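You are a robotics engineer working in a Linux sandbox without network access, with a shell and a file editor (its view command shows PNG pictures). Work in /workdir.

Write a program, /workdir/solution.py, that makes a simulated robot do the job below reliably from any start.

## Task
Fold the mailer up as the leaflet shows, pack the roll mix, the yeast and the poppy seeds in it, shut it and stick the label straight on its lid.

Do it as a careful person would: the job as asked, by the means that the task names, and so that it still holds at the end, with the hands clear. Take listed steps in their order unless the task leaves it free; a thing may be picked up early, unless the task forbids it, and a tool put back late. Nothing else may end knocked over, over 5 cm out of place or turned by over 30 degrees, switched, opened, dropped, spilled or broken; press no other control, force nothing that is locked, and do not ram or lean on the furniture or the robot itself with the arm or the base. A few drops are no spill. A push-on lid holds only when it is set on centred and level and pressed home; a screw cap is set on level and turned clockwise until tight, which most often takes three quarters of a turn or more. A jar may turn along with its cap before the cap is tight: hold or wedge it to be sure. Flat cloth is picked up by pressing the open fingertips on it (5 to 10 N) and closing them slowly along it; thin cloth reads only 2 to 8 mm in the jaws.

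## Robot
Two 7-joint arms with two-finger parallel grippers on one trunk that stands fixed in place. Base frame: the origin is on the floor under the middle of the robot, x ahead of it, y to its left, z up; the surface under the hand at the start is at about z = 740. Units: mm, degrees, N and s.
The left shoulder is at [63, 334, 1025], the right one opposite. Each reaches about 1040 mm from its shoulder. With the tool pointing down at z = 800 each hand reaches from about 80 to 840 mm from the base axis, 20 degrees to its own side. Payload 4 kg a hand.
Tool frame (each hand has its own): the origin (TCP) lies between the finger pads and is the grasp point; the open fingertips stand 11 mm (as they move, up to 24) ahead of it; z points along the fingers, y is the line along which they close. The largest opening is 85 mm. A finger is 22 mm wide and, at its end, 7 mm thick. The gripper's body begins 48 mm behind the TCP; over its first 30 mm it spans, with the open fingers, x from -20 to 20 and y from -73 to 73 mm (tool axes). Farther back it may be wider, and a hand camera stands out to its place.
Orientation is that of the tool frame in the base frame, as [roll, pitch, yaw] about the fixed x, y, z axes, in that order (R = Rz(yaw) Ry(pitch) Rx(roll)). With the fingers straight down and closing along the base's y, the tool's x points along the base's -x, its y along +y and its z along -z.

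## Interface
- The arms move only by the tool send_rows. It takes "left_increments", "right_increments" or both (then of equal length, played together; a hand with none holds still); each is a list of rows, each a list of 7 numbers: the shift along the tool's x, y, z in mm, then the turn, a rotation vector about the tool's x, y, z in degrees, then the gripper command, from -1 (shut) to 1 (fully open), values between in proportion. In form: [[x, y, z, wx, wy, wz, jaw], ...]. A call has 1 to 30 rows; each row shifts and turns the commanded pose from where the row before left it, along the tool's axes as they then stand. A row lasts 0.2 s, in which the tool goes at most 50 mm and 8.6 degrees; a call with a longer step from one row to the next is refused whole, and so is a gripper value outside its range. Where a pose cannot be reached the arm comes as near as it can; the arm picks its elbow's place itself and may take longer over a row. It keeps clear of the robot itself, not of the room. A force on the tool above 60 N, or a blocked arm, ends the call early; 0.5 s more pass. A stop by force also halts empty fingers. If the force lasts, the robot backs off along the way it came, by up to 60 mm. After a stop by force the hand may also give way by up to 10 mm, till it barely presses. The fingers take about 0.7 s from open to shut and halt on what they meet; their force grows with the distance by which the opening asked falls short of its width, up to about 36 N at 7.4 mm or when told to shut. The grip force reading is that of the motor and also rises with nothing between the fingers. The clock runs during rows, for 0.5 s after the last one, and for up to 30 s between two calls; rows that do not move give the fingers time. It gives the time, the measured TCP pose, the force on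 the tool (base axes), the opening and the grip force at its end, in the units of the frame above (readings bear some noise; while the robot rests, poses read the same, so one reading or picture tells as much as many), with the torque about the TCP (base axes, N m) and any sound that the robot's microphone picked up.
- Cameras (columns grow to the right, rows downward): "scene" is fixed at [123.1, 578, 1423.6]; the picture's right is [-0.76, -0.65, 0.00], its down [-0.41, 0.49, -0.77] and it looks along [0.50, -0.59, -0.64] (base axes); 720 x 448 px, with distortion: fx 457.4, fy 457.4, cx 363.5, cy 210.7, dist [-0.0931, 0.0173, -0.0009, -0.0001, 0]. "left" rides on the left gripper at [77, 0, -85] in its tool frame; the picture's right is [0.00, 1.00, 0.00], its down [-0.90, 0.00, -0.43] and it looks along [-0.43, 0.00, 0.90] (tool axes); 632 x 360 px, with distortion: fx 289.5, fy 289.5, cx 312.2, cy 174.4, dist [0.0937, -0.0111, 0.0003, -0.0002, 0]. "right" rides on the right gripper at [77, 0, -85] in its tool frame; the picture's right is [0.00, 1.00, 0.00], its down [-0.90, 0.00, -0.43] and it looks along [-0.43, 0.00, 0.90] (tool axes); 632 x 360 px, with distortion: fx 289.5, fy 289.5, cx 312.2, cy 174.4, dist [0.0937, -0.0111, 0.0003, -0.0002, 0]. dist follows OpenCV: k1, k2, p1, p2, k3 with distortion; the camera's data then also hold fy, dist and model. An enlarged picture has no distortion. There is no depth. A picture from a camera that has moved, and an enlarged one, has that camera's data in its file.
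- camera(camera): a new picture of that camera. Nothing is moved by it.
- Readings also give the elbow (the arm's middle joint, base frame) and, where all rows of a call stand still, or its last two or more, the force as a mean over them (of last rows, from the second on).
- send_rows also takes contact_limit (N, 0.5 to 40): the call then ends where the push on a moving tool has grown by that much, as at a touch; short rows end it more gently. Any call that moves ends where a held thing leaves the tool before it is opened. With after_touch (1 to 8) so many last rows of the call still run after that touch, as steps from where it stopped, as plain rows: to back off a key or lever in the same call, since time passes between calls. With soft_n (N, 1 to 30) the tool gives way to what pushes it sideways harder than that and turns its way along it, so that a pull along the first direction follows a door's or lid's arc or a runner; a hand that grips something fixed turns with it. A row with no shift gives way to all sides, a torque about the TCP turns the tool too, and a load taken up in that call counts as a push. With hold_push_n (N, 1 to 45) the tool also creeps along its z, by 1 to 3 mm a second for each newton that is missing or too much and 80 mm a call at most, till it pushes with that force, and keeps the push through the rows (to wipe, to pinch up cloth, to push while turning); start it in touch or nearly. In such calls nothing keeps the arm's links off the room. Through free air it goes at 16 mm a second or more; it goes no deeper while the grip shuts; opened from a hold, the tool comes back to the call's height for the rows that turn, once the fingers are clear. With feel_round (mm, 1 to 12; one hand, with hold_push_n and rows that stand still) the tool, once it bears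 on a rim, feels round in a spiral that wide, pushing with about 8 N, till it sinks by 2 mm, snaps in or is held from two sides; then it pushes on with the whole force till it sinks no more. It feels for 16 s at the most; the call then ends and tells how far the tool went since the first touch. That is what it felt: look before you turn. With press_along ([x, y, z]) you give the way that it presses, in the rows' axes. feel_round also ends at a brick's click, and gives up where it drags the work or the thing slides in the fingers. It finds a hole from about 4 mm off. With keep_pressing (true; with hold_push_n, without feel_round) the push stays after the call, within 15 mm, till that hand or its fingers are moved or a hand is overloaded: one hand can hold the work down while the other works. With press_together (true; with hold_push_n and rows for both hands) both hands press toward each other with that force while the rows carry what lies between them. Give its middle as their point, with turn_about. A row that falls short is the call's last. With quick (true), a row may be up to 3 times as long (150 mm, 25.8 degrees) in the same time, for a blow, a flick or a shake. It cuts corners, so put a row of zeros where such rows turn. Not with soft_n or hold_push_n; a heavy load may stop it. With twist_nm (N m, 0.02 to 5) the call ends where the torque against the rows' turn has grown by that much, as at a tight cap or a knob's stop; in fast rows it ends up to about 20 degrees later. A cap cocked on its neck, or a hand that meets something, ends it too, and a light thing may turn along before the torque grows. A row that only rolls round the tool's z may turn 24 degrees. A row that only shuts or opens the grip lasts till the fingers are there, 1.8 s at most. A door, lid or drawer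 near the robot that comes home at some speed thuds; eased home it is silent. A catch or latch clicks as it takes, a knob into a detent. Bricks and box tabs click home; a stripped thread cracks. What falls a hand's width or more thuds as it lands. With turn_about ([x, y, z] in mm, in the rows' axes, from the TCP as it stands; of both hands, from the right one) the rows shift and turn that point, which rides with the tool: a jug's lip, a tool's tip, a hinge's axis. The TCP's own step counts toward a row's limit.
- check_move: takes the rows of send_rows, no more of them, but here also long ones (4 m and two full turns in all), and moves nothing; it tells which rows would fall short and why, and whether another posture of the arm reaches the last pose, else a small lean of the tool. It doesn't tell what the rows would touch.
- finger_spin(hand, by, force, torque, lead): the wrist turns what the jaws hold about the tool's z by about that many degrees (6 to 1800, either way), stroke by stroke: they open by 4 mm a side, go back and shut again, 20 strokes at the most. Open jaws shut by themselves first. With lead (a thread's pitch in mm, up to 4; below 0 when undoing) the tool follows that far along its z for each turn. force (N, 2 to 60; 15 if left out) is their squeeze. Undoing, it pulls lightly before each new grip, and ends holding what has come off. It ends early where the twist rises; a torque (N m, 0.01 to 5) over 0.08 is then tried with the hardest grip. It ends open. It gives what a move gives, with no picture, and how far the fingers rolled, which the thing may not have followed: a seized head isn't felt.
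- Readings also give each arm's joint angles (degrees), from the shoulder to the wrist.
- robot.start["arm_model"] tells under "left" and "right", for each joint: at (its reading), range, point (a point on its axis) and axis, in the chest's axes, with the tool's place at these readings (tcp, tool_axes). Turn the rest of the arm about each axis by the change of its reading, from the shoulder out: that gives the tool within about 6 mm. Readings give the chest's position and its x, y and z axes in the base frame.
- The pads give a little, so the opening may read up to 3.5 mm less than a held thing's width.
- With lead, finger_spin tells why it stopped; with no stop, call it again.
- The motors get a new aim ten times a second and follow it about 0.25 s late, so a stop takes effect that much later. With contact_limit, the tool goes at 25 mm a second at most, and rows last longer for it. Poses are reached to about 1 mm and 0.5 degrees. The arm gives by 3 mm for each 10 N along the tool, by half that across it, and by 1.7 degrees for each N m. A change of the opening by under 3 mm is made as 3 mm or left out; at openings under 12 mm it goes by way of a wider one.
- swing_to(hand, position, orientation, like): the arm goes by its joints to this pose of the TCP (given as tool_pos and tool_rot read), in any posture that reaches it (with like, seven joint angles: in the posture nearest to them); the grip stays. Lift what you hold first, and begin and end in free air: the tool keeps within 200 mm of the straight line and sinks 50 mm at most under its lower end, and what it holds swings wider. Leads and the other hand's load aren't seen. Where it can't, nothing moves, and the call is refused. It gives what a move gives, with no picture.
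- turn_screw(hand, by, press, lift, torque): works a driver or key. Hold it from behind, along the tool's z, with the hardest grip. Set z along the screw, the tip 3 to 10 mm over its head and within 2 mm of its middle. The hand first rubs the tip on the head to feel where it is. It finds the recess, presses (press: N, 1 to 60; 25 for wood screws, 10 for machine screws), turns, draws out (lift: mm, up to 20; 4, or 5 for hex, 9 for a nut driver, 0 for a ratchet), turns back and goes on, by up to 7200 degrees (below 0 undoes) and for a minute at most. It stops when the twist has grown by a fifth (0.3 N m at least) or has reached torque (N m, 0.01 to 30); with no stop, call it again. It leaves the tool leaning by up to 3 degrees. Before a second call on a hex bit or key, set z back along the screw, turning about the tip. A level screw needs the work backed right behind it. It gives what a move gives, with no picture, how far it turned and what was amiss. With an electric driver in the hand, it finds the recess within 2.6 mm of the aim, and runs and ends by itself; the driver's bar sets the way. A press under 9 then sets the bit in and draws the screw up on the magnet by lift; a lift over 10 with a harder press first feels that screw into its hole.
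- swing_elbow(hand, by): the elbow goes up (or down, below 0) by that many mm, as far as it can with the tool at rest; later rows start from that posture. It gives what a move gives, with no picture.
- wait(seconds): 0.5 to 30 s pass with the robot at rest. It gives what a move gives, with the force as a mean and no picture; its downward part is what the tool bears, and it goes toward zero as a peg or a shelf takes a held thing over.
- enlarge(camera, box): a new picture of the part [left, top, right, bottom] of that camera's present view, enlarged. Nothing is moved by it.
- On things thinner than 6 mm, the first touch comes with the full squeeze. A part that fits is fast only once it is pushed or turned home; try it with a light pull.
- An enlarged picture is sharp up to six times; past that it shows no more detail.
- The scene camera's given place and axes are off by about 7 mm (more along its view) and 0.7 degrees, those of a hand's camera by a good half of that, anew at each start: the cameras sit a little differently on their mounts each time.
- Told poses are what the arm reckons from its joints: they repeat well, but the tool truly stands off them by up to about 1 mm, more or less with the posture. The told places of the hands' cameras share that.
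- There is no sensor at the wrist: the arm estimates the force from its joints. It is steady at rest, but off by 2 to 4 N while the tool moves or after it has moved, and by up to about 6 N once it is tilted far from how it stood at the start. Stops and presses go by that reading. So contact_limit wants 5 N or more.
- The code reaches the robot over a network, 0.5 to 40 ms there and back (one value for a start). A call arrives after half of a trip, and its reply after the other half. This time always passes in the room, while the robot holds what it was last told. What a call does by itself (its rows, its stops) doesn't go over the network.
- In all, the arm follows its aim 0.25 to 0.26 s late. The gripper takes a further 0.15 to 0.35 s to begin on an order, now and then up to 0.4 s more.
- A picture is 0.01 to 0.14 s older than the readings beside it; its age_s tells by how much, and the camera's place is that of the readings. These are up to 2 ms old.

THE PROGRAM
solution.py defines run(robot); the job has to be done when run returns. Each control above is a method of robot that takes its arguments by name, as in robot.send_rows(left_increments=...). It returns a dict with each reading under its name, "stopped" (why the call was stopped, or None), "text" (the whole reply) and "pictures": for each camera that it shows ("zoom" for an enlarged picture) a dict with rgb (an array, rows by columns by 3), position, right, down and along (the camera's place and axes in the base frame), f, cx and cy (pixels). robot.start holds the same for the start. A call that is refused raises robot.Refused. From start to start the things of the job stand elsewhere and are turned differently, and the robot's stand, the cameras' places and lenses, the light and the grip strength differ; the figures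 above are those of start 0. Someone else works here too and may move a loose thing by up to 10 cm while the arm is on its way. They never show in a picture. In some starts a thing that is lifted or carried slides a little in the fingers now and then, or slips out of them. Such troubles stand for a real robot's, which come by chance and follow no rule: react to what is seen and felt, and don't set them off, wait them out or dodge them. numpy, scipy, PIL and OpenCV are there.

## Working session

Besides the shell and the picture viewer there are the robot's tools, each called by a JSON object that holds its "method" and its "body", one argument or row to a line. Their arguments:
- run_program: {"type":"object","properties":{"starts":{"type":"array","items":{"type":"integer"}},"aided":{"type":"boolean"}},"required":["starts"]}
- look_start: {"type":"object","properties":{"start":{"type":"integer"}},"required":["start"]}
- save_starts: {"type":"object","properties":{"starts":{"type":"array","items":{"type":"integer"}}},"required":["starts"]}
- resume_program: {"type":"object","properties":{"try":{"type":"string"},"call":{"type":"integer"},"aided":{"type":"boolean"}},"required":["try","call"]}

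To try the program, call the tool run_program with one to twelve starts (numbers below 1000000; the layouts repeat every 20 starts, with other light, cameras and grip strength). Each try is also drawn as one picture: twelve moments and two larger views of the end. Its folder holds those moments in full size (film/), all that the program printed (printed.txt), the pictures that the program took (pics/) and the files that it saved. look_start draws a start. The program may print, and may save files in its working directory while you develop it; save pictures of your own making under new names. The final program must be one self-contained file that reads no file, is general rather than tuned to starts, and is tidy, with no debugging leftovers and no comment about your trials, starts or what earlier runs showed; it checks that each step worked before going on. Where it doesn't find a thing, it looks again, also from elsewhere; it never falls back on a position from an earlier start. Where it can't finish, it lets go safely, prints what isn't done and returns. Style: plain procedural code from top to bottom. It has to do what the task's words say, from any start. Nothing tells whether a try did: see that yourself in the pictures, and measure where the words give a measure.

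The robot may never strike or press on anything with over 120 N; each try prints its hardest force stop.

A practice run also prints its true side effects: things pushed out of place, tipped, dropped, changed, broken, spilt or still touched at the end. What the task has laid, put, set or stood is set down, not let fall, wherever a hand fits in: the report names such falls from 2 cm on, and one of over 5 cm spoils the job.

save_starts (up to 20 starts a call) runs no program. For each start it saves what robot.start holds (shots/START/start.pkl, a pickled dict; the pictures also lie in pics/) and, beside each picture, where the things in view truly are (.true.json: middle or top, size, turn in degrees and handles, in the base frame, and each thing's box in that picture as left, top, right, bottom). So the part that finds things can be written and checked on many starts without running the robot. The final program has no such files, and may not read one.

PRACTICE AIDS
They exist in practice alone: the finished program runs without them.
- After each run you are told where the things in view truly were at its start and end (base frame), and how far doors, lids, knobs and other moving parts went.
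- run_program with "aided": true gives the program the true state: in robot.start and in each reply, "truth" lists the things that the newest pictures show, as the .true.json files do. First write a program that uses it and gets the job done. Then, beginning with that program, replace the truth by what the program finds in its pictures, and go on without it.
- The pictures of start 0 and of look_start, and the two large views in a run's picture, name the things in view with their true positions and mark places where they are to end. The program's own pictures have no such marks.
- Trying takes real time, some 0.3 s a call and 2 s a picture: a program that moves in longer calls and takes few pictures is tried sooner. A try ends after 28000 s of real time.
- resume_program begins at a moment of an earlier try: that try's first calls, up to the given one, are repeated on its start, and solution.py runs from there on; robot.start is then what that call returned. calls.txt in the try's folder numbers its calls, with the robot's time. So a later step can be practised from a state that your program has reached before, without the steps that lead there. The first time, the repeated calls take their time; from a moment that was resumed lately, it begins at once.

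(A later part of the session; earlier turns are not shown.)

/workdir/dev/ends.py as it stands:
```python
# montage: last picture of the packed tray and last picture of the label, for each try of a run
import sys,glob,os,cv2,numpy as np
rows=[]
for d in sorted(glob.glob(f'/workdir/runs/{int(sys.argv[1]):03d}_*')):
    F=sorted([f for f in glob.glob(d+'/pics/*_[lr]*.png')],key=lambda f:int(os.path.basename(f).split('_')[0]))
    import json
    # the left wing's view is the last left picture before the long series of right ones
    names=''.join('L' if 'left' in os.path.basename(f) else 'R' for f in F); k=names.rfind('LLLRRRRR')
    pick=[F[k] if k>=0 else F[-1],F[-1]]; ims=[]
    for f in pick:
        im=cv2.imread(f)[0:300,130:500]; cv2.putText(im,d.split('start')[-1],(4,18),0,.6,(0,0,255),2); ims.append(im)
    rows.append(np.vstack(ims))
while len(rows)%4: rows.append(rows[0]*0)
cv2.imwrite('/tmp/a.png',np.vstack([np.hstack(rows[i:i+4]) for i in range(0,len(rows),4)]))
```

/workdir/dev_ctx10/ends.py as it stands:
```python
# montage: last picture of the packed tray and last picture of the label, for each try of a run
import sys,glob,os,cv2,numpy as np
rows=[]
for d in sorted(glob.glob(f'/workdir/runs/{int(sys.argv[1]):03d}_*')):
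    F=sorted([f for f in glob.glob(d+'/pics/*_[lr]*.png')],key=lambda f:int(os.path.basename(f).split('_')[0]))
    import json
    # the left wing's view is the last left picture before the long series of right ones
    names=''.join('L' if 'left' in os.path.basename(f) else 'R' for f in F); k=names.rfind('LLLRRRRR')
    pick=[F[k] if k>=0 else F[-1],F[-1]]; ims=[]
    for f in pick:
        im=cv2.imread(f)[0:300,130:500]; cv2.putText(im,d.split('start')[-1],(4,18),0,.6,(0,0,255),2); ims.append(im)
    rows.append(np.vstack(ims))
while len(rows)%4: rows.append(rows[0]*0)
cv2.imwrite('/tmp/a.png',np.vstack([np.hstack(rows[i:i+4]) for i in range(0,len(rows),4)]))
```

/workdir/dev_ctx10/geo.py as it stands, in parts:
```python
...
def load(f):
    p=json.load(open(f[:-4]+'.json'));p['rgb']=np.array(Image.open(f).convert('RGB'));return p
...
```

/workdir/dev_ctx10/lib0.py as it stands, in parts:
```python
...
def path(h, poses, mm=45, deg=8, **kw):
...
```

View /tmp/a.png

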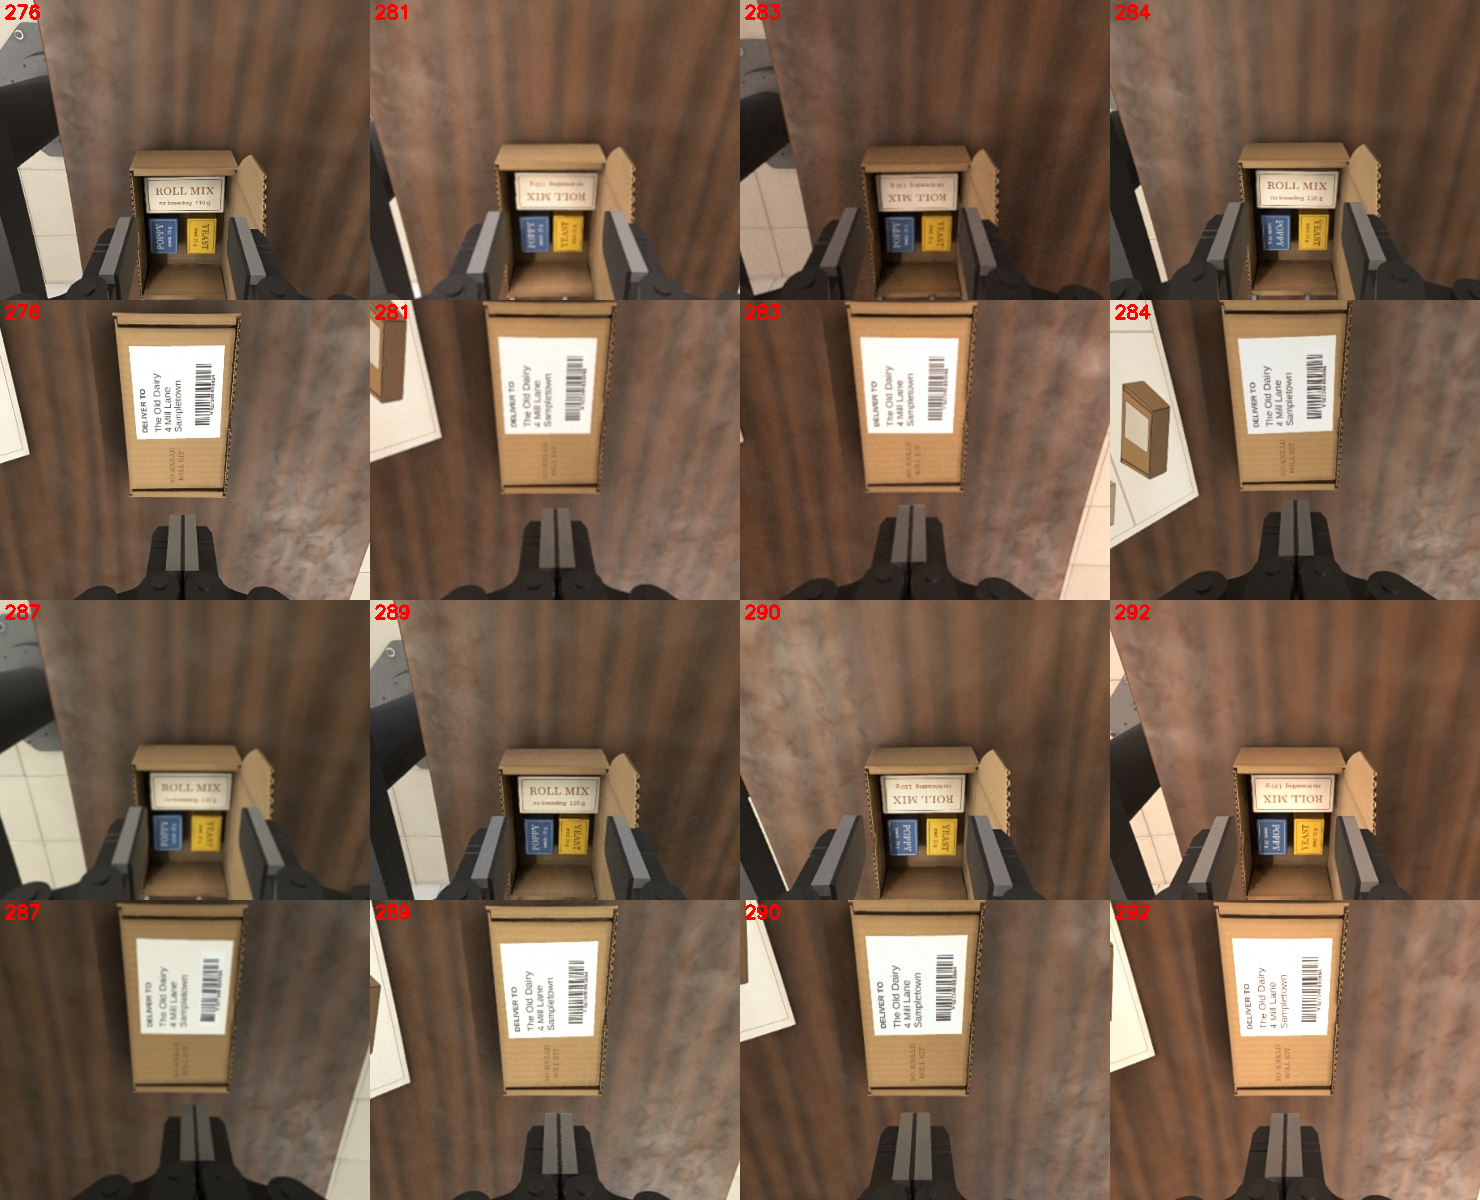

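{"method": "run_program", "body": {
  "starts": [280,282,285,286,288,291,293,295]
}}

```text
start 280: the program ran to its end; ended at 1293 s after 748 calls; force stops 0; side effects: none; picture: runs/074_start280/film.png
truly, at the start (base frame, mm): mailer middle [496.0, 42.0, 741.0], turned -88.0 degrees; roll mix middle [765.0, 245.0, 756.0], turned 35.0 degrees; mailer inside top [500.0, 43.0, 743.0], turned -88.0 degrees; yeast middle [458.0, 318.0, 750.0], turned -99.0 degrees; poppy seeds middle [640.0, 270.0, 750.0], turned -116.0 degrees; label middle [695.0, -220.0, 815.0], turned -124.0 degrees; mailer left inner wall middle [489.0, 234.0, 741.0], turned to 0.0 degrees (shut 90.0, open 0.0); mailer left wall top middle [490.0, 202.0, 741.0], turned to 0.0 degrees (shut 90.0, open 0.0); mailer left outer wall middle [491.0, 170.0, 741.0], turned to -0.0 degrees (shut 90.0, open 0.0); mailer left front ear middle [405.0, 160.0, 741.0], turned to -0.0 degrees (shut 90.0, open 0.0); mailer left back ear middle [578.0, 167.0, 741.0], turned to 0.0 degrees (shut 90.0, open 0.0); mailer right front ear middle [414.0, -82.0, 741.0], turned to -0.0 degrees (shut 90.0, open 0.0); mailer right outer wall middle [501.0, -85.0, 741.0], turned to -0.0 degrees (shut 90.0, open 0.0); mailer right wall top middle [503.0, -117.0, 741.0], turned to 0.0 degrees (shut 90.0, open 0.0); mailer right inner wall middle [504.0, -149.0, 741.0], turned to 0.0 degrees (shut 90.0, open 0.0); mailer front wall middle [409.0, 39.0, 741.0], turned to 0.0 degrees (shut 90.0, open 0.0)
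truly, at the end (base frame, mm): mailer middle [561.0, 185.0, 741.0], turned -88.0 degrees; label middle [563.0, 160.0, 799.0], turned -87.0 degrees; mailer left wall top middle [558.0, 280.0, 800.0], turned to 90.1 degrees (shut 90.0, open 0.0); mailer right wall top middle [564.0, 90.0, 800.0], turned to 85.1 degrees (shut 90.0, open 0.0); mailer left outer wall middle [558.0, 283.0, 771.0], turned to 89.5 degrees (shut 90.0, open 0.0); mailer right outer wall middle [564.0, 86.0, 771.0], turned to 89.5 degrees (shut 90.0, open 0.0); mailer left inner wall middle [558.0, 276.0, 771.0], turned to 89.2 degrees (shut 90.0, open 0.0); mailer right inner wall middle [564.0, 94.0, 772.0], turned to 94.1 degrees (shut 90.0, open 0.0); mailer left lid wing middle [559.0, 270.0, 776.0], turned to 96.2 degrees (shut 90.0, open 0.0); mailer right lid wing middle [564.0, 100.0, 776.0], turned to 95.0 degrees (shut 90.0, open 0.0); label feeder middle [724.0, -239.0, 777.0], turned -124.0 degrees; mailer front wall middle [502.0, 183.0, 770.0], turned to 89.4 degrees (shut 90.0, open 0.0); mailer tuck flap middle [505.0, 183.0, 769.0], turned to 88.0 degrees (shut 90.0, open 0.0); mailer lid middle [562.0, 185.0, 797.0], turned to 91.5 degrees (shut 90.0, open 0.0)
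truly, parts that move: mailer left inner wall turns from 90 (shut) to 0 (open) degrees: 0 at the start, 0 to 140.7 on the way, 89.2 at the end; mailer left wall top turns from 90 (shut) to 0 (open) degrees: 0 at the start, -2.6 to 90.6 on the way, 90.1 at the end; mailer left outer wall turns from 90 (shut) to 0 (open) degrees: -0 at the start, -0 to 90.5 on the way, 89.5 at the end; mailer left front ear turns from 90 (shut) to 0 (open) degrees: -0 at the start, -33.1 to 123.8 on the way, 89.5 at the end; mailer left back ear turns from 90 (shut) to 0 (open) degrees: 0 at the start, -68.2 to 126.7 on the way, 89.5 at the end; mailer right front ear turns from 90 (shut) to 0 (open) degrees: -0 at the start, -33.1 to 122.7 on the way, 89.5 at the end; mailer right outer wall turns from 90 (shut) to 0 (open) degrees: -0 at the start, -0.1 to 91.1 on the way, 89.5 at the end; mailer right wall top turns from 90 (shut) to 0 (open) degrees: 0 at the start, -2.6 to 87.4 on the way, 85.1 at the end
The mailer is folded, packed, shut and labelled.

start 282: the program ran to its end; ended at 1371 s after 786 calls; force stops 1, the hardest at 60 N; side effects: none; picture: runs/074_start282/film.png
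truly, at the start (base frame, mm): mailer middle [369.0, -78.0, 741.0], turned -85.0 degrees; roll mix middle [643.0, 185.0, 756.0], turned 33.0 degrees; mailer inside top [373.0, -78.0, 743.0], turned -85.0 degrees; yeast middle [664.0, 75.0, 750.0], turned 73.0 degrees; poppy seeds middle [575.0, 280.0, 750.0], turned -177.0 degrees; label middle [630.0, -336.0, 815.0], turned -74.0 degrees; mailer right back ear middle [466.0, -192.0, 741.0], turned to 0.0 degrees (shut 90.0, open 0.0); mailer right lid wing middle [554.0, -171.0, 741.0], turned to 0.0 degrees (shut 90.0, open 0.0); mailer right wall top middle [383.0, -238.0, 741.0], turned to 0.0 degrees (shut 90.0, open 0.0); mailer right outer wall middle [380.0, -205.0, 741.0], turned to -0.0 degrees (shut 90.0, open 0.0); mailer right inner wall middle [385.0, -269.0, 741.0], turned to 0.0 degrees (shut 90.0, open 0.0); label feeder middle [664.0, -326.0, 777.0], turned -74.0 degrees; mailer left inner wall middle [353.0, 113.0, 741.0], turned to 0.0 degrees (shut 90.0, open 0.0); mailer left back ear middle [446.0, 50.0, 741.0], turned to 0.0 degrees (shut 90.0, open 0.0); mailer back wall middle [457.0, -71.0, 741.0], turned to -0.0 degrees (shut 90.0, open 0.0); mailer left lid wing middle [535.0, 44.0, 741.0], turned to 0.0 degrees (shut 90.0, open 0.0)
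truly, at the end (base frame, mm): label middle [559.0, 38.0, 799.0], turned -94.0 degrees; mailer right wall top middle [551.0, -33.0, 800.0], turned to 89.9 degrees (shut 90.0, open 0.0); mailer left wall top middle [564.0, 157.0, 800.0], turned to 82.0 degrees (shut 90.0, open 0.0); label feeder middle [664.0, -326.0, 777.0], turned -74.0 degrees; mailer right outer wall middle [551.0, -37.0, 771.0], turned to 89.5 degrees (shut 90.0, open 0.0); mailer right inner wall middle [551.0, -29.0, 771.0], turned to 89.4 degrees (shut 90.0, open 0.0); mailer left outer wall middle [565.0, 160.0, 771.0], turned to 89.6 degrees (shut 90.0, open 0.0); mailer right lid wing middle [552.0, -23.0, 776.0], turned to 94.7 degrees (shut 90.0, open 0.0); mailer left inner wall middle [564.0, 153.0, 772.0], turned to 97.2 degrees (shut 90.0, open 0.0); mailer left lid wing middle [564.0, 147.0, 776.0], turned to 94.6 degrees (shut 90.0, open 0.0); mailer lid middle [558.0, 62.0, 797.0], turned to 91.5 degrees (shut 90.0, open 0.0); mailer front wall middle [499.0, 66.0, 770.0], turned to 89.4 degrees (shut 90.0, open 0.0); mailer tuck flap middle [502.0, 66.0, 769.0], turned to 88.0 degrees (shut 90.0, open 0.0)
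truly, parts that move: mailer right back ear turns from 90 (shut) to 0 (open) degrees: 0 at the start, -65 to 120.2 on the way, 89.5 at the end; mailer right lid wing turns from 90 (shut) to 0 (open) degrees: 0 at the start, -0.3 to 159.9 on the way, 94.7 at the end; mailer right wall top turns from 90 (shut) to 0 (open) degrees: 0 at the start, -3.2 to 92.5 on the way, 89.9 at the end; mailer right outer wall turns from 90 (shut) to 0 (open) degrees: -0 at the start, -0.2 to 90.5 on the way, 89.5 at the end; mailer right inner wall turns from 90 (shut) to 0 (open) degrees: 0 at the start, 0 to 140.1 on the way, 89.4 at the end; mailer left inner wall turns from 90 (shut) to 0 (open) degrees: 0 at the start, 0 to 139.9 on the way, 97.2 at the end; mailer left back ear turns from 90 (shut) to 0 (open) degrees: 0 at the start, -65 to 123.8 on the way, 89.5 at the end; mailer back wall turns from 90 (shut) to 0 (open) degrees: -0 at the start, -0 to 158.2 on the way, 90.8 at the end
Could not break the creases of the front and back walls: an arm was stopped: stopped in row 3 (right hand): the force on the tool passed its limit at 60 N (the readings are from after the stop); the commanded pose is now the measured one.
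The mailer is folded, packed, shut and labelled.

start 285: the program ran to its end; ended at 1284 s after 753 calls; force stops 1, the hardest at 60 N; side effects: none; picture: runs/074_start285/film.png
truly, at the start (base frame, mm): mailer middle [396.0, 64.0, 741.0], turned -116.0 degrees; roll mix middle [624.0, 267.0, 756.0], turned 134.0 degrees; mailer inside top [400.0, 62.0, 743.0], turned -116.0 degrees; yeast middle [482.0, 422.0, 750.0], turned 111.0 degrees; poppy seeds middle [513.0, 330.0, 750.0], turned -60.0 degrees; label middle [473.0, -299.0, 815.0], turned -87.0 degrees; mailer right outer wall middle [341.0, -51.0, 741.0], turned to -0.0 degrees (shut 90.0, open 0.0); mailer right wall top middle [326.0, -80.0, 741.0], turned to 0.0 degrees (shut 90.0, open 0.0); mailer right back ear middle [421.0, -83.0, 741.0], turned to 0.0 degrees (shut 90.0, open 0.0); mailer right inner wall middle [312.0, -108.0, 741.0], turned to 0.0 degrees (shut 90.0, open 0.0); mailer left inner wall middle [481.0, 236.0, 741.0], turned to 0.0 degrees (shut 90.0, open 0.0); mailer right front ear middle [265.0, -7.0, 741.0], turned to -0.0 degrees (shut 90.0, open 0.0); mailer back wall middle [476.0, 25.0, 741.0], turned to -0.0 degrees (shut 90.0, open 0.0); mailer left wall top middle [467.0, 208.0, 741.0], turned to 0.0 degrees (shut 90.0, open 0.0); mailer right lid wing middle [507.0, -111.0, 741.0], turned to 0.0 degrees (shut 90.0, open 0.0); mailer front wall middle [318.0, 102.0, 741.0], turned to 0.0 degrees (shut 90.0, open 0.0)
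truly, at the end (base frame, mm): label middle [557.0, 64.0, 799.0], turned -94.0 degrees; label feeder middle [508.0, -298.0, 777.0], turned -87.0 degrees; mailer right wall top middle [552.0, -6.0, 800.0], turned to 86.8 degrees (shut 90.0, open 0.0); mailer left wall top middle [568.0, 184.0, 800.0], turned to 87.3 degrees (shut 90.0, open 0.0); mailer right outer wall middle [552.0, -9.0, 771.0], turned to 89.5 degrees (shut 90.0, open 0.0); mailer left outer wall middle [568.0, 187.0, 771.0], turned to 89.5 degrees (shut 90.0, open 0.0); mailer right inner wall middle [552.0, -2.0, 771.0], turned to 92.5 degrees (shut 90.0, open 0.0); mailer right lid wing middle [553.0, 5.0, 776.0], turned to 96.4 degrees (shut 90.0, open 0.0); mailer left inner wall middle [568.0, 180.0, 771.0], turned to 92.0 degrees (shut 90.0, open 0.0); mailer left lid wing middle [568.0, 173.0, 776.0], turned to 96.6 degrees (shut 90.0, open 0.0); mailer lid middle [561.0, 89.0, 797.0], turned to 91.5 degrees (shut 90.0, open 0.0); mailer front wall middle [501.0, 94.0, 770.0], turned to 89.5 degrees (shut 90.0, open 0.0); mailer tuck flap middle [504.0, 94.0, 769.0], turned to 88.0 degrees (shut 90.0, open 0.0)
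truly, parts that move: mailer right outer wall turns from 90 (shut) to 0 (open) degrees: -0 at the start, -0.3 to 90.5 on the way, 89.5 at the end; mailer right wall top turns from 90 (shut) to 0 (open) degrees: 0 at the start, -2.8 to 89.2 on the way, 86.8 at the end; mailer right back ear turns from 90 (shut) to 0 (open) degrees: 0 at the start, -64.1 to 121.9 on the way, 89.5 at the end; mailer right inner wall turns from 90 (shut) to 0 (open) degrees: 0 at the start, 0 to 140.4 on the way, 92.5 at the end; mailer left inner wall turns from 90 (shut) to 0 (open) degrees: 0 at the start, 0 to 139.8 on the way, 92 at the end; mailer right front ear turns from 90 (shut) to 0 (open) degrees: -0 at the start, -31 to 121.8 on the way, 89.5 at the end; mailer back wall turns from 90 (shut) to 0 (open) degrees: -0 at the start, -0 to 157.9 on the way, 90.8 at the end; mailer left wall top turns from 90 (shut) to 0 (open) degrees: 0 at the start, -2.9 to 88.6 on the way, 87.3 at the end
Could not break the creases of the front and back walls: an arm was stopped: stopped in row 3 (right hand): the force on the tool passed its limit at 60 N (the readings are from after the stop); the commanded pose is now the measured one.
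The mailer is folded, packed, shut and labelled.

start 286: the program ran to its end; ended at 1255 s after 730 calls; force stops 0; side effects: none; picture: runs/074_start286/film.png
truly, at the start (base frame, mm): mailer middle [412.0, 18.0, 741.0], turned -68.0 degrees; roll mix middle [681.0, 360.0, 756.0], turned -120.0 degrees; mailer inside top [416.0, 20.0, 743.0], turned -68.0 degrees; yeast middle [492.0, 366.0, 750.0], turned 160.0 degrees; poppy seeds middle [589.0, 395.0, 750.0], turned -76.0 degrees; label middle [507.0, -283.0, 815.0], turned -106.0 degrees; mailer right outer wall middle [460.0, -100.0, 741.0], turned to -0.0 degrees (shut 90.0, open 0.0); mailer right wall top middle [472.0, -130.0, 741.0], turned to 0.0 degrees (shut 90.0, open 0.0); mailer right inner wall middle [484.0, -159.0, 741.0], turned to 0.0 degrees (shut 90.0, open 0.0); mailer right front ear middle [378.0, -126.0, 741.0], turned to -0.0 degrees (shut 90.0, open 0.0); mailer right back ear middle [538.0, -61.0, 741.0], turned to 0.0 degrees (shut 90.0, open 0.0); mailer left lid wing middle [535.0, 185.0, 741.0], turned to 0.0 degrees (shut 90.0, open 0.0); mailer front wall middle [331.0, -15.0, 741.0], turned to 0.0 degrees (shut 90.0, open 0.0); label feeder middle [541.0, -293.0, 777.0], turned -106.0 degrees; mailer back wall middle [494.0, 51.0, 741.0], turned to -0.0 degrees (shut 90.0, open 0.0); mailer left back ear middle [447.0, 163.0, 741.0], turned to 0.0 degrees (shut 90.0, open 0.0)
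truly, at the end (base frame, mm): label middle [562.0, 99.0, 799.0], turned -87.0 degrees; label feeder middle [541.0, -293.0, 777.0], turned -106.0 degrees; mailer left wall top middle [558.0, 219.0, 800.0], turned to 87.8 degrees (shut 90.0, open 0.0); mailer right wall top middle [567.0, 28.0, 800.0], turned to 84.4 degrees (shut 90.0, open 0.0); mailer left outer wall middle [557.0, 222.0, 771.0], turned to 89.5 degrees (shut 90.0, open 0.0); mailer right outer wall middle [567.0, 25.0, 771.0], turned to 89.5 degrees (shut 90.0, open 0.0); mailer left inner wall middle [558.0, 215.0, 771.0], turned to 91.5 degrees (shut 90.0, open 0.0); mailer right inner wall middle [567.0, 32.0, 772.0], turned to 94.9 degrees (shut 90.0, open 0.0); mailer right lid wing middle [567.0, 39.0, 776.0], turned to 96.3 degrees (shut 90.0, open 0.0); mailer front wall middle [503.0, 121.0, 770.0], turned to 89.6 degrees (shut 90.0, open 0.0); mailer tuck flap middle [506.0, 121.0, 769.0], turned to 88.0 degrees (shut 90.0, open 0.0); mailer lid middle [563.0, 124.0, 797.0], turned to 91.5 degrees (shut 90.0, open 0.0)
truly, parts that move: mailer right outer wall turns from 90 (shut) to 0 (open) degrees: -0 at the start, -0.2 to 91.2 on the way, 89.5 at the end; mailer right wall top turns from 90 (shut) to 0 (open) degrees: 0 at the start, -2.6 to 86.1 on the way, 84.4 at the end; mailer right inner wall turns from 90 (shut) to 0 (open) degrees: 0 at the start, 0 to 140.2 on the way, 94.9 at the end; mailer right front ear turns from 90 (shut) to 0 (open) degrees: -0 at the start, -35.8 to 122.1 on the way, 89.5 at the end; mailer right back ear turns from 90 (shut) to 0 (open) degrees: 0 at the start, -60.9 to 122.9 on the way, 89.5 at the end; mailer left lid wing turns from 90 (shut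) to 0 (open) degrees: 0 at the start, 0 to 163.9 on the way, 96.5 at the end; mailer front wall turns from 90 (shut) to 0 (open) degrees: 0 at the start, 0 to 150.2 on the way, 89.6 at the end; mailer back wall turns from 90 (shut) to 0 (open) degrees: -0 at the start, -0 to 157.3 on the way, 90.8 at the end
The mailer is folded, packed, shut and labelled.

start 288: the program ran to its end; ended at 1352 s after 814 calls; force stops 0; side effects: none; picture: runs/074_start288/film.png
truly, at the start (base frame, mm): mailer middle [541.0, 52.0, 741.0], turned 141.0 degrees; roll mix middle [550.0, 260.0, 756.0], turned -107.0 degrees; mailer inside top [539.0, 49.0, 743.0], turned 141.0 degrees; yeast middle [423.0, 306.0, 750.0], turned 62.0 degrees; poppy seeds middle [513.0, 451.0, 750.0], turned -94.0 degrees; label middle [474.0, -325.0, 815.0], turned -91.0 degrees; mailer left lid wing middle [516.0, -153.0, 741.0], turned to 0.0 degrees (shut 90.0, open 0.0); mailer left back ear middle [582.0, -91.0, 741.0], turned to 0.0 degrees (shut 90.0, open 0.0); mailer lid middle [433.0, -84.0, 741.0], turned to -0.0 degrees (shut 90.0, open 0.0); mailer back wall middle [486.0, -17.0, 741.0], turned to -0.0 degrees (shut 90.0, open 0.0); mailer left outer wall middle [641.0, -27.0, 741.0], turned to -0.0 degrees (shut 90.0, open 0.0); mailer tuck flap middle [381.0, -149.0, 741.0], turned to -0.0 degrees (shut 90.0, open 0.0); mailer left wall top middle [666.0, -47.0, 741.0], turned to 0.0 degrees (shut 90.0, open 0.0); label feeder middle [509.0, -325.0, 777.0], turned -91.0 degrees; mailer left inner wall middle [691.0, -67.0, 741.0], turned to 0.0 degrees (shut 90.0, open 0.0); mailer right lid wing middle [347.0, -17.0, 741.0], turned to 0.0 degrees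 (shut 90.0, open 0.0)
truly, at the end (base frame, mm): label middle [559.0, 47.0, 799.0], turned -92.0 degrees; label feeder middle [509.0, -325.0, 777.0], turned -91.0 degrees; mailer right wall top middle [559.0, -24.0, 800.0], turned to 86.7 degrees (shut 90.0, open 0.0); mailer left wall top middle [563.0, 166.0, 800.0], turned to 86.3 degrees (shut 90.0, open 0.0); mailer right outer wall middle [559.0, -28.0, 771.0], turned to 89.5 degrees (shut 90.0, open 0.0); mailer left outer wall middle [563.0, 169.0, 771.0], turned to 89.5 degrees (shut 90.0, open 0.0); mailer right inner wall middle [559.0, -20.0, 771.0], turned to 92.5 degrees (shut 90.0, open 0.0); mailer right lid wing middle [560.0, -14.0, 776.0], turned to 94.5 degrees (shut 90.0, open 0.0); mailer left inner wall middle [563.0, 162.0, 771.0], turned to 93.0 degrees (shut 90.0, open 0.0); mailer left lid wing middle [563.0, 156.0, 776.0], turned to 96.5 degrees (shut 90.0, open 0.0); mailer front wall middle [502.0, 72.0, 770.0], turned to 89.4 degrees (shut 90.0, open 0.0); mailer tuck flap middle [505.0, 72.0, 769.0], turned to 88.0 degrees (shut 90.0, open 0.0); mailer lid middle [562.0, 71.0, 797.0], turned to 91.5 degrees (shut 90.0, open 0.0)
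truly, parts that move: mailer left lid wing turns from 90 (shut) to 0 (open) degrees: 0 at the start, 0 to 163.4 on the way, 96.5 at the end; mailer left back ear turns from 90 (shut) to 0 (open) degrees: 0 at the start, -62.3 to 123 on the way, 89.5 at the end; mailer lid turns from 90 (shut) to 0 (open) degrees: -0 at the start, -5.7 to 91.5 on the way, 91.5 at the end; mailer back wall turns from 90 (shut) to 0 (open) degrees: -0 at the start, -0 to 157.5 on the way, 90.8 at the end; mailer left outer wall turns from 90 (shut) to 0 (open) degrees: -0 at the start, -0 to 90.5 on the way, 89.5 at the end; mailer tuck flap turns from 90 (shut) to 0 (open) degrees: -0 at the start, -0.4 to 120.1 on the way, 88 at the end; mailer left wall top turns from 90 (shut) to 0 (open) degrees: 0 at the start, -3.3 to 86.8 on the way, 86.3 at the end; mailer left inner wall turns from 90 (shut) to 0 (open) degrees: 0 at the start, 0 to 140.5 on the way, 93 at the end
The mailer is folded, packed, shut and labelled.

start 291: the program ran to its end; ended at 1384 s after 817 calls; force stops 0; side effects: none; picture: runs/074_start291/film.png
truly, at the start (base frame, mm): mailer middle [477.0, 66.0, 741.0], turned -103.0 degrees; roll mix middle [711.0, 311.0, 756.0], turned -15.0 degrees; mailer inside top [481.0, 65.0, 743.0], turned -103.0 degrees; yeast middle [496.0, 369.0, 750.0], turned 64.0 degrees; poppy seeds middle [617.0, 422.0, 750.0], turned 48.0 degrees; label middle [511.0, -204.0, 815.0], turned -94.0 degrees; label feeder middle [546.0, -206.0, 777.0], turned -94.0 degrees; mailer right back ear middle [534.0, -72.0, 741.0], turned to 0.0 degrees (shut 90.0, open 0.0); mailer right wall top middle [441.0, -90.0, 741.0], turned to 0.0 degrees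 (shut 90.0, open 0.0); mailer right lid wing middle [624.0, -80.0, 741.0], turned to 0.0 degrees (shut 90.0, open 0.0); mailer right inner wall middle [433.0, -121.0, 741.0], turned to 0.0 degrees (shut 90.0, open 0.0); mailer right outer wall middle [448.0, -58.0, 741.0], turned to -0.0 degrees (shut 90.0, open 0.0); mailer back wall middle [563.0, 46.0, 741.0], turned to -0.0 degrees (shut 90.0, open 0.0); mailer lid middle [647.0, 26.0, 741.0], turned to -0.0 degrees (shut 90.0, open 0.0); mailer right front ear middle [365.0, -32.0, 741.0], turned to -0.0 degrees (shut 90.0, open 0.0); mailer left inner wall middle [521.0, 252.0, 741.0], turned to 0.0 degrees (shut 90.0, open 0.0)
truly, at the end (base frame, mm): label middle [558.0, 172.0, 799.0], turned -88.0 degrees; label feeder middle [546.0, -206.0, 777.0], turned -94.0 degrees; mailer left wall top middle [558.0, 292.0, 800.0], turned to 82.4 degrees (shut 90.0, open 0.0); mailer right wall top middle [562.0, 101.0, 800.0], turned to 82.1 degrees (shut 90.0, open 0.0); mailer left outer wall middle [558.0, 295.0, 771.0], turned to 89.6 degrees (shut 90.0, open 0.0); mailer right outer wall middle [562.0, 98.0, 771.0], turned to 89.6 degrees (shut 90.0, open 0.0); mailer left inner wall middle [558.0, 288.0, 772.0], turned to 96.8 degrees (shut 90.0, open 0.0); mailer right inner wall middle [562.0, 105.0, 772.0], turned to 97.1 degrees (shut 90.0, open 0.0); mailer right lid wing middle [562.0, 111.0, 776.0], turned to 94.6 degrees (shut 90.0, open 0.0); mailer front wall middle [501.0, 195.0, 770.0], turned to 89.6 degrees (shut 90.0, open 0.0); mailer tuck flap middle [504.0, 195.0, 769.0], turned to 88.0 degrees (shut 90.0, open 0.0); mailer lid middle [560.0, 196.0, 797.0], turned to 91.5 degrees (shut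 90.0, open 0.0)
truly, parts that move: mailer right back ear turns from 90 (shut) to 0 (open) degrees: 0 at the start, -62.2 to 120.1 on the way, 89.5 at the end; mailer right wall top turns from 90 (shut) to 0 (open) degrees: 0 at the start, -3 to 85.1 on the way, 82.1 at the end; mailer right lid wing turns from 90 (shut) to 0 (open) degrees: 0 at the start, -1.1 to 159.8 on the way, 94.6 at the end; mailer right inner wall turns from 90 (shut) to 0 (open) degrees: 0 at the start, 0 to 139.4 on the way, 97.1 at the end; mailer right outer wall turns from 90 (shut) to 0 (open) degrees: -0 at the start, -0.2 to 90.5 on the way, 89.6 at the end; mailer back wall turns from 90 (shut) to 0 (open) degrees: -0 at the start, -0 to 157.5 on the way, 90.8 at the end; mailer lid turns from 90 (shut) to 0 (open) degrees: -0 at the start, -6.2 to 91.5 on the way, 91.5 at the end; mailer right front ear turns from 90 (shut) to 0 (open) degrees: -0 at the start, -29.8 to 119.8 on the way, 89.5 at the end
The mailer is folded, packed, shut and labelled.

start 293: the program ran to its end; ended at 1343 s after 765 calls; force stops 0; side effects: none; picture: runs/074_start293/film.png
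truly, at the start (base frame, mm): mailer middle [517.0, 39.0, 741.0], turned -89.0 degrees; roll mix middle [697.0, 312.0, 756.0], turned -30.0 degrees; mailer inside top [521.0, 39.0, 743.0], turned -89.0 degrees; yeast middle [460.0, 393.0, 750.0], turned -4.0 degrees; poppy seeds middle [612.0, 463.0, 750.0], turned -2.0 degrees; label middle [633.0, -195.0, 815.0], turned -65.0 degrees; mailer right front ear middle [432.0, -84.0, 741.0], turned to -0.0 degrees (shut 90.0, open 0.0); mailer front wall middle [429.0, 37.0, 741.0], turned to 0.0 degrees (shut 90.0, open 0.0); mailer right outer wall middle [519.0, -89.0, 741.0], turned to -0.0 degrees (shut 90.0, open 0.0); mailer right wall top middle [520.0, -121.0, 741.0], turned to 0.0 degrees (shut 90.0, open 0.0); mailer right inner wall middle [520.0, -153.0, 741.0], turned to 0.0 degrees (shut 90.0, open 0.0); mailer right back ear middle [606.0, -80.0, 741.0], turned to 0.0 degrees (shut 90.0, open 0.0); mailer back wall middle [605.0, 41.0, 741.0], turned to -0.0 degrees (shut 90.0, open 0.0); mailer left front ear middle [428.0, 158.0, 741.0], turned to -0.0 degrees (shut 90.0, open 0.0); mailer left outer wall middle [515.0, 166.0, 741.0], turned to -0.0 degrees (shut 90.0, open 0.0); label feeder middle [665.0, -180.0, 777.0], turned -65.0 degrees
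truly, at the end (base frame, mm): label middle [561.0, 181.0, 799.0], turned -90.0 degrees; mailer right wall top middle [562.0, 110.0, 800.0], turned to 82.7 degrees (shut 90.0, open 0.0); mailer left wall top middle [564.0, 301.0, 800.0], turned to 86.0 degrees (shut 90.0, open 0.0); label feeder middle [665.0, -180.0, 777.0], turned -65.0 degrees; mailer right outer wall middle [562.0, 107.0, 771.0], turned to 89.6 degrees (shut 90.0, open 0.0); mailer left outer wall middle [564.0, 304.0, 771.0], turned to 89.5 degrees (shut 90.0, open 0.0); mailer right inner wall middle [562.0, 114.0, 772.0], turned to 96.5 degrees (shut 90.0, open 0.0); mailer right lid wing middle [563.0, 121.0, 776.0], turned to 96.5 degrees (shut 90.0, open 0.0); mailer left inner wall middle [564.0, 297.0, 771.0], turned to 93.3 degrees (shut 90.0, open 0.0); mailer left lid wing middle [564.0, 291.0, 776.0], turned to 94.6 degrees (shut 90.0, open 0.0); mailer front wall middle [504.0, 206.0, 770.0], turned to 89.6 degrees (shut 90.0, open 0.0); mailer tuck flap middle [507.0, 206.0, 769.0], turned to 88.0 degrees (shut 90.0, open 0.0); mailer lid middle [564.0, 206.0, 797.0], turned to 91.5 degrees (shut 90.0, open 0.0)
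truly, parts that move: mailer right front ear turns from 90 (shut) to 0 (open) degrees: -0 at the start, -36 to 124 on the way, 89.5 at the end; mailer front wall turns from 90 (shut) to 0 (open) degrees: 0 at the start, 0 to 150.2 on the way, 89.6 at the end; mailer right outer wall turns from 90 (shut) to 0 (open) degrees: -0 at the start, -0.1 to 90.5 on the way, 89.6 at the end; mailer right wall top turns from 90 (shut) to 0 (open) degrees: 0 at the start, -3 to 85.9 on the way, 82.7 at the end; mailer right inner wall turns from 90 (shut) to 0 (open) degrees: 0 at the start, 0 to 139.9 on the way, 96.5 at the end; mailer right back ear turns from 90 (shut) to 0 (open) degrees: 0 at the start, -61.9 to 122.2 on the way, 89.5 at the end; mailer back wall turns from 90 (shut) to 0 (open) degrees: -0 at the start, -0 to 157.3 on the way, 90.8 at the end; mailer left front ear turns from 90 (shut) to 0 (open) degrees: -0 at the start, -36 to 121.4 on the way, 89.5 at the end
The mailer is folded, packed, shut and labelled.

start 295: the program ran to its end; ended at 1326 s after 767 calls; force stops 0; side effects: none; picture: runs/074_start295/film.png
truly, at the start (base frame, mm): mailer middle [541.0, 14.0, 741.0], turned -128.0 degrees; roll mix middle [515.0, 408.0, 756.0], turned -106.0 degrees; mailer inside top [544.0, 12.0, 743.0], turned -128.0 degrees; yeast middle [506.0, 255.0, 750.0], turned 150.0 degrees; poppy seeds middle [395.0, 237.0, 750.0], turned -56.0 degrees; label middle [644.0, -306.0, 815.0], turned -70.0 degrees; mailer right back ear middle [534.0, -134.0, 741.0], turned to 0.0 degrees (shut 90.0, open 0.0); mailer right outer wall middle [462.0, -86.0, 741.0], turned to -0.0 degrees (shut 90.0, open 0.0); mailer right wall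 top middle [442.0, -111.0, 741.0], turned to 0.0 degrees (shut 90.0, open 0.0); mailer right lid wing middle [611.0, -180.0, 741.0], turned to 0.0 degrees (shut 90.0, open 0.0); mailer right inner wall middle [422.0, -136.0, 741.0], turned to 0.0 degrees (shut 90.0, open 0.0); mailer back wall middle [610.0, -40.0, 741.0], turned to -0.0 degrees (shut 90.0, open 0.0); mailer lid middle [678.0, -94.0, 741.0], turned to -0.0 degrees (shut 90.0, open 0.0); mailer right front ear middle [398.0, -27.0, 741.0], turned to -0.0 degrees (shut 90.0, open 0.0); label feeder middle [677.0, -294.0, 777.0], turned -70.0 degrees; mailer left front ear middle [548.0, 163.0, 741.0], turned to -0.0 degrees (shut 90.0, open 0.0)
truly, at the end (base frame, mm): label middle [562.0, 70.0, 799.0], turned -90.0 degrees; mailer left wall top middle [564.0, 189.0, 800.0], turned to 86.0 degrees (shut 90.0, open 0.0); mailer right wall top middle [561.0, -2.0, 800.0], turned to 84.5 degrees (shut 90.0, open 0.0); mailer left outer wall middle [564.0, 192.0, 771.0], turned to 89.5 degrees (shut 90.0, open 0.0); label feeder middle [677.0, -294.0, 777.0], turned -70.0 degrees; mailer right outer wall middle [561.0, -5.0, 771.0], turned to 89.5 degrees (shut 90.0, open 0.0); mailer left inner wall middle [564.0, 185.0, 771.0], turned to 93.3 degrees (shut 90.0, open 0.0); mailer right inner wall middle [561.0, 2.0, 772.0], turned to 94.7 degrees (shut 90.0, open 0.0); mailer left lid wing middle [564.0, 178.0, 776.0], turned to 96.7 degrees (shut 90.0, open 0.0); mailer right lid wing middle [561.0, 9.0, 776.0], turned to 95.2 degrees (shut 90.0, open 0.0); mailer front wall middle [503.0, 95.0, 770.0], turned to 89.4 degrees (shut 90.0, open 0.0); mailer tuck flap middle [506.0, 95.0, 769.0],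 turned to 88.0 degrees (shut 90.0, open 0.0); mailer lid middle [563.0, 94.0, 797.0], turned to 91.5 degrees (shut 90.0, open 0.0)
truly, parts that move: mailer right back ear turns from 90 (shut) to 0 (open) degrees: 0 at the start, -67.1 to 122.1 on the way, 89.5 at the end; mailer right outer wall turns from 90 (shut) to 0 (open) degrees: -0 at the start, -0.2 to 90.5 on the way, 89.5 at the end; mailer right wall top turns from 90 (shut) to 0 (open) degrees: 0 at the start, -2.7 to 85.9 on the way, 84.5 at the end; mailer right lid wing turns from 90 (shut) to 0 (open) degrees: 0 at the start, -0.7 to 160.1 on the way, 95.2 at the end; mailer right inner wall turns from 90 (shut) to 0 (open) degrees: 0 at the start, 0 to 139.5 on the way, 94.7 at the end; mailer back wall turns from 90 (shut) to 0 (open) degrees: -0 at the start, -0 to 158.7 on the way, 90.8 at the end; mailer lid turns from 90 (shut) to 0 (open) degrees: -0 at the start, -5.9 to 91.5 on the way, 91.5 at the end; mailer right front ear turns from 90 (shut) to 0 (open) degrees: -0 at the start, -30.8 to 121.7 on the way, 89.5 at the end
The mailer is folded, packed, shut and labelled.
```

```bash
cd /workdir; python3 dev/ends.py 74; python3 - <<'E'
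import numpy as np
# label turn against the box, from the true end places of the two outer walls
for s,l,(xl,yl),(xr,yr) in [(276,-88,(561,190),(566,-7)),(281,-90,(560,264),(562,66)),(283,-90,(563,278),(563,80)),(284,-90,(563,165),(559,-32)),(287,-91,(561,169),(559,-29)),(289,-88,(560,187),(564,-10)),(290,-95,(574,158),(554,-39)),(292,-93,(568,264),(556,67)),(280,-87,(558,283),(564,86)),(282,-94,(565,160),(551,-37)),(285,-94,(568,187),(552,-9)),(286,-87,(557,222),(567,25)),(288,-92,(563,169),(559,-28)),(291,-88,(558,295),(562,98)),(293,-90,(564,304),(562,107)),(295,-90,(564,192),(561,-5))]:
    print(s,round(l-np.degrees(np.arctan2(yr-yl,xr-xl)),1),end='; ')
E
```

```text
276 0.5; 281 -0.6; 283 0.0; 284 1.2; 287 -0.4; 289 0.8; 290 0.8; 292 0.5; 280 1.3; 282 0.1; 285 0.7; 286 0.1; 288 -0.8; 291 0.8; 293 0.6; 295 0.9; 
```

View /tmp/a.png

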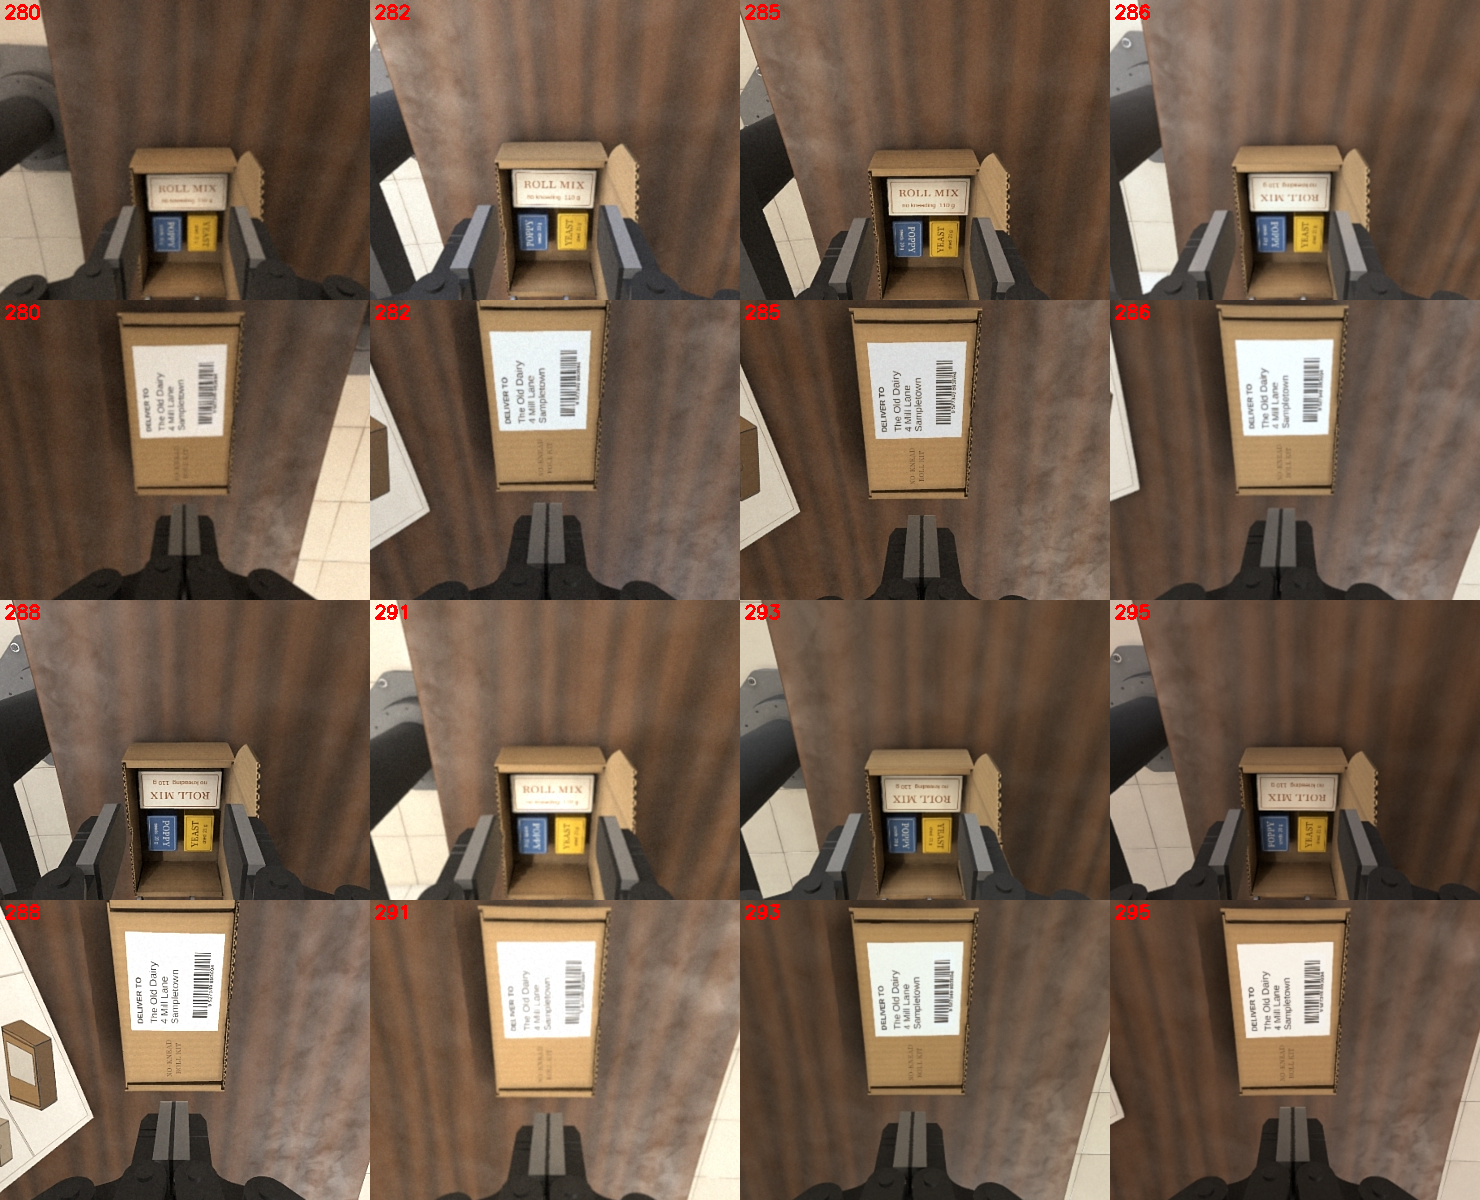

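```bash
cd /workdir && python3 - <<'E'
import glob,json,os,numpy as np
for d in sorted(glob.glob('runs/07[34]_*')):
    F=sorted(glob.glob(d+'/pics/*_left.json'),key=lambda f:int(os.path.basename(f).split('_')[0])); out=[]
    for f in F:
        j=json.load(open(f)); p=np.array(j['position'])
        if p[2]<740+135: out.append(f"{os.path.basename(f).split('_')[0]}({p[0]:.0f},{p[1]:.0f})")
    print(d[-3:],len(out),*out)
E
```

```text
276 4 348(407,159) 440(559,264) 510(394,192) 548(504,183)
281 4 041(457,256) 458(654,302) 530(504,452) 568(442,314)
283 6 041(456,327) 429(511,327) 442(429,306) 514(491,302) 552(638,425) 579(351,214)
284 4 041(450,293) 424(476,325) 496(475,404) 534(544,325)
287 5 041(348,55) 431(710,54) 502(348,194) 540(468,196) 552(380,211)
289 5 041(566,259) 056(653,251) 440(703,173) 511(557,270) 549(610,128)
290 6 041(508,136) 069(403,88) 502(519,216) 573(440,338) 611(441,199) 636(386,265)
292 4 041(621,335) 464(655,351) 538(574,492) 576(697,315)
280 4 041(359,329) 434(683,184) 505(357,367) 543(551,310)
282 4 041(567,109) 468(557,133) 538(544,388) 576(578,182)
285 4 432(695,190) 503(390,384) 515(479,412) 553(426,278)
286 3 413(634,272) 483(459,272) 521(494,369)
288 5 041(580,360) 491(540,209) 561(512,261) 574(387,344) 612(411,462)
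291 5 041(611,333) 069(402,410) 469(597,374) 572(404,457) 610(690,356)
293 4 041(613,361) 446(745,310) 517(456,296) 556(613,367)
295 5 041(555,339) 069(475,290) 455(485,308) 525(539,210) 564(453,388)
```

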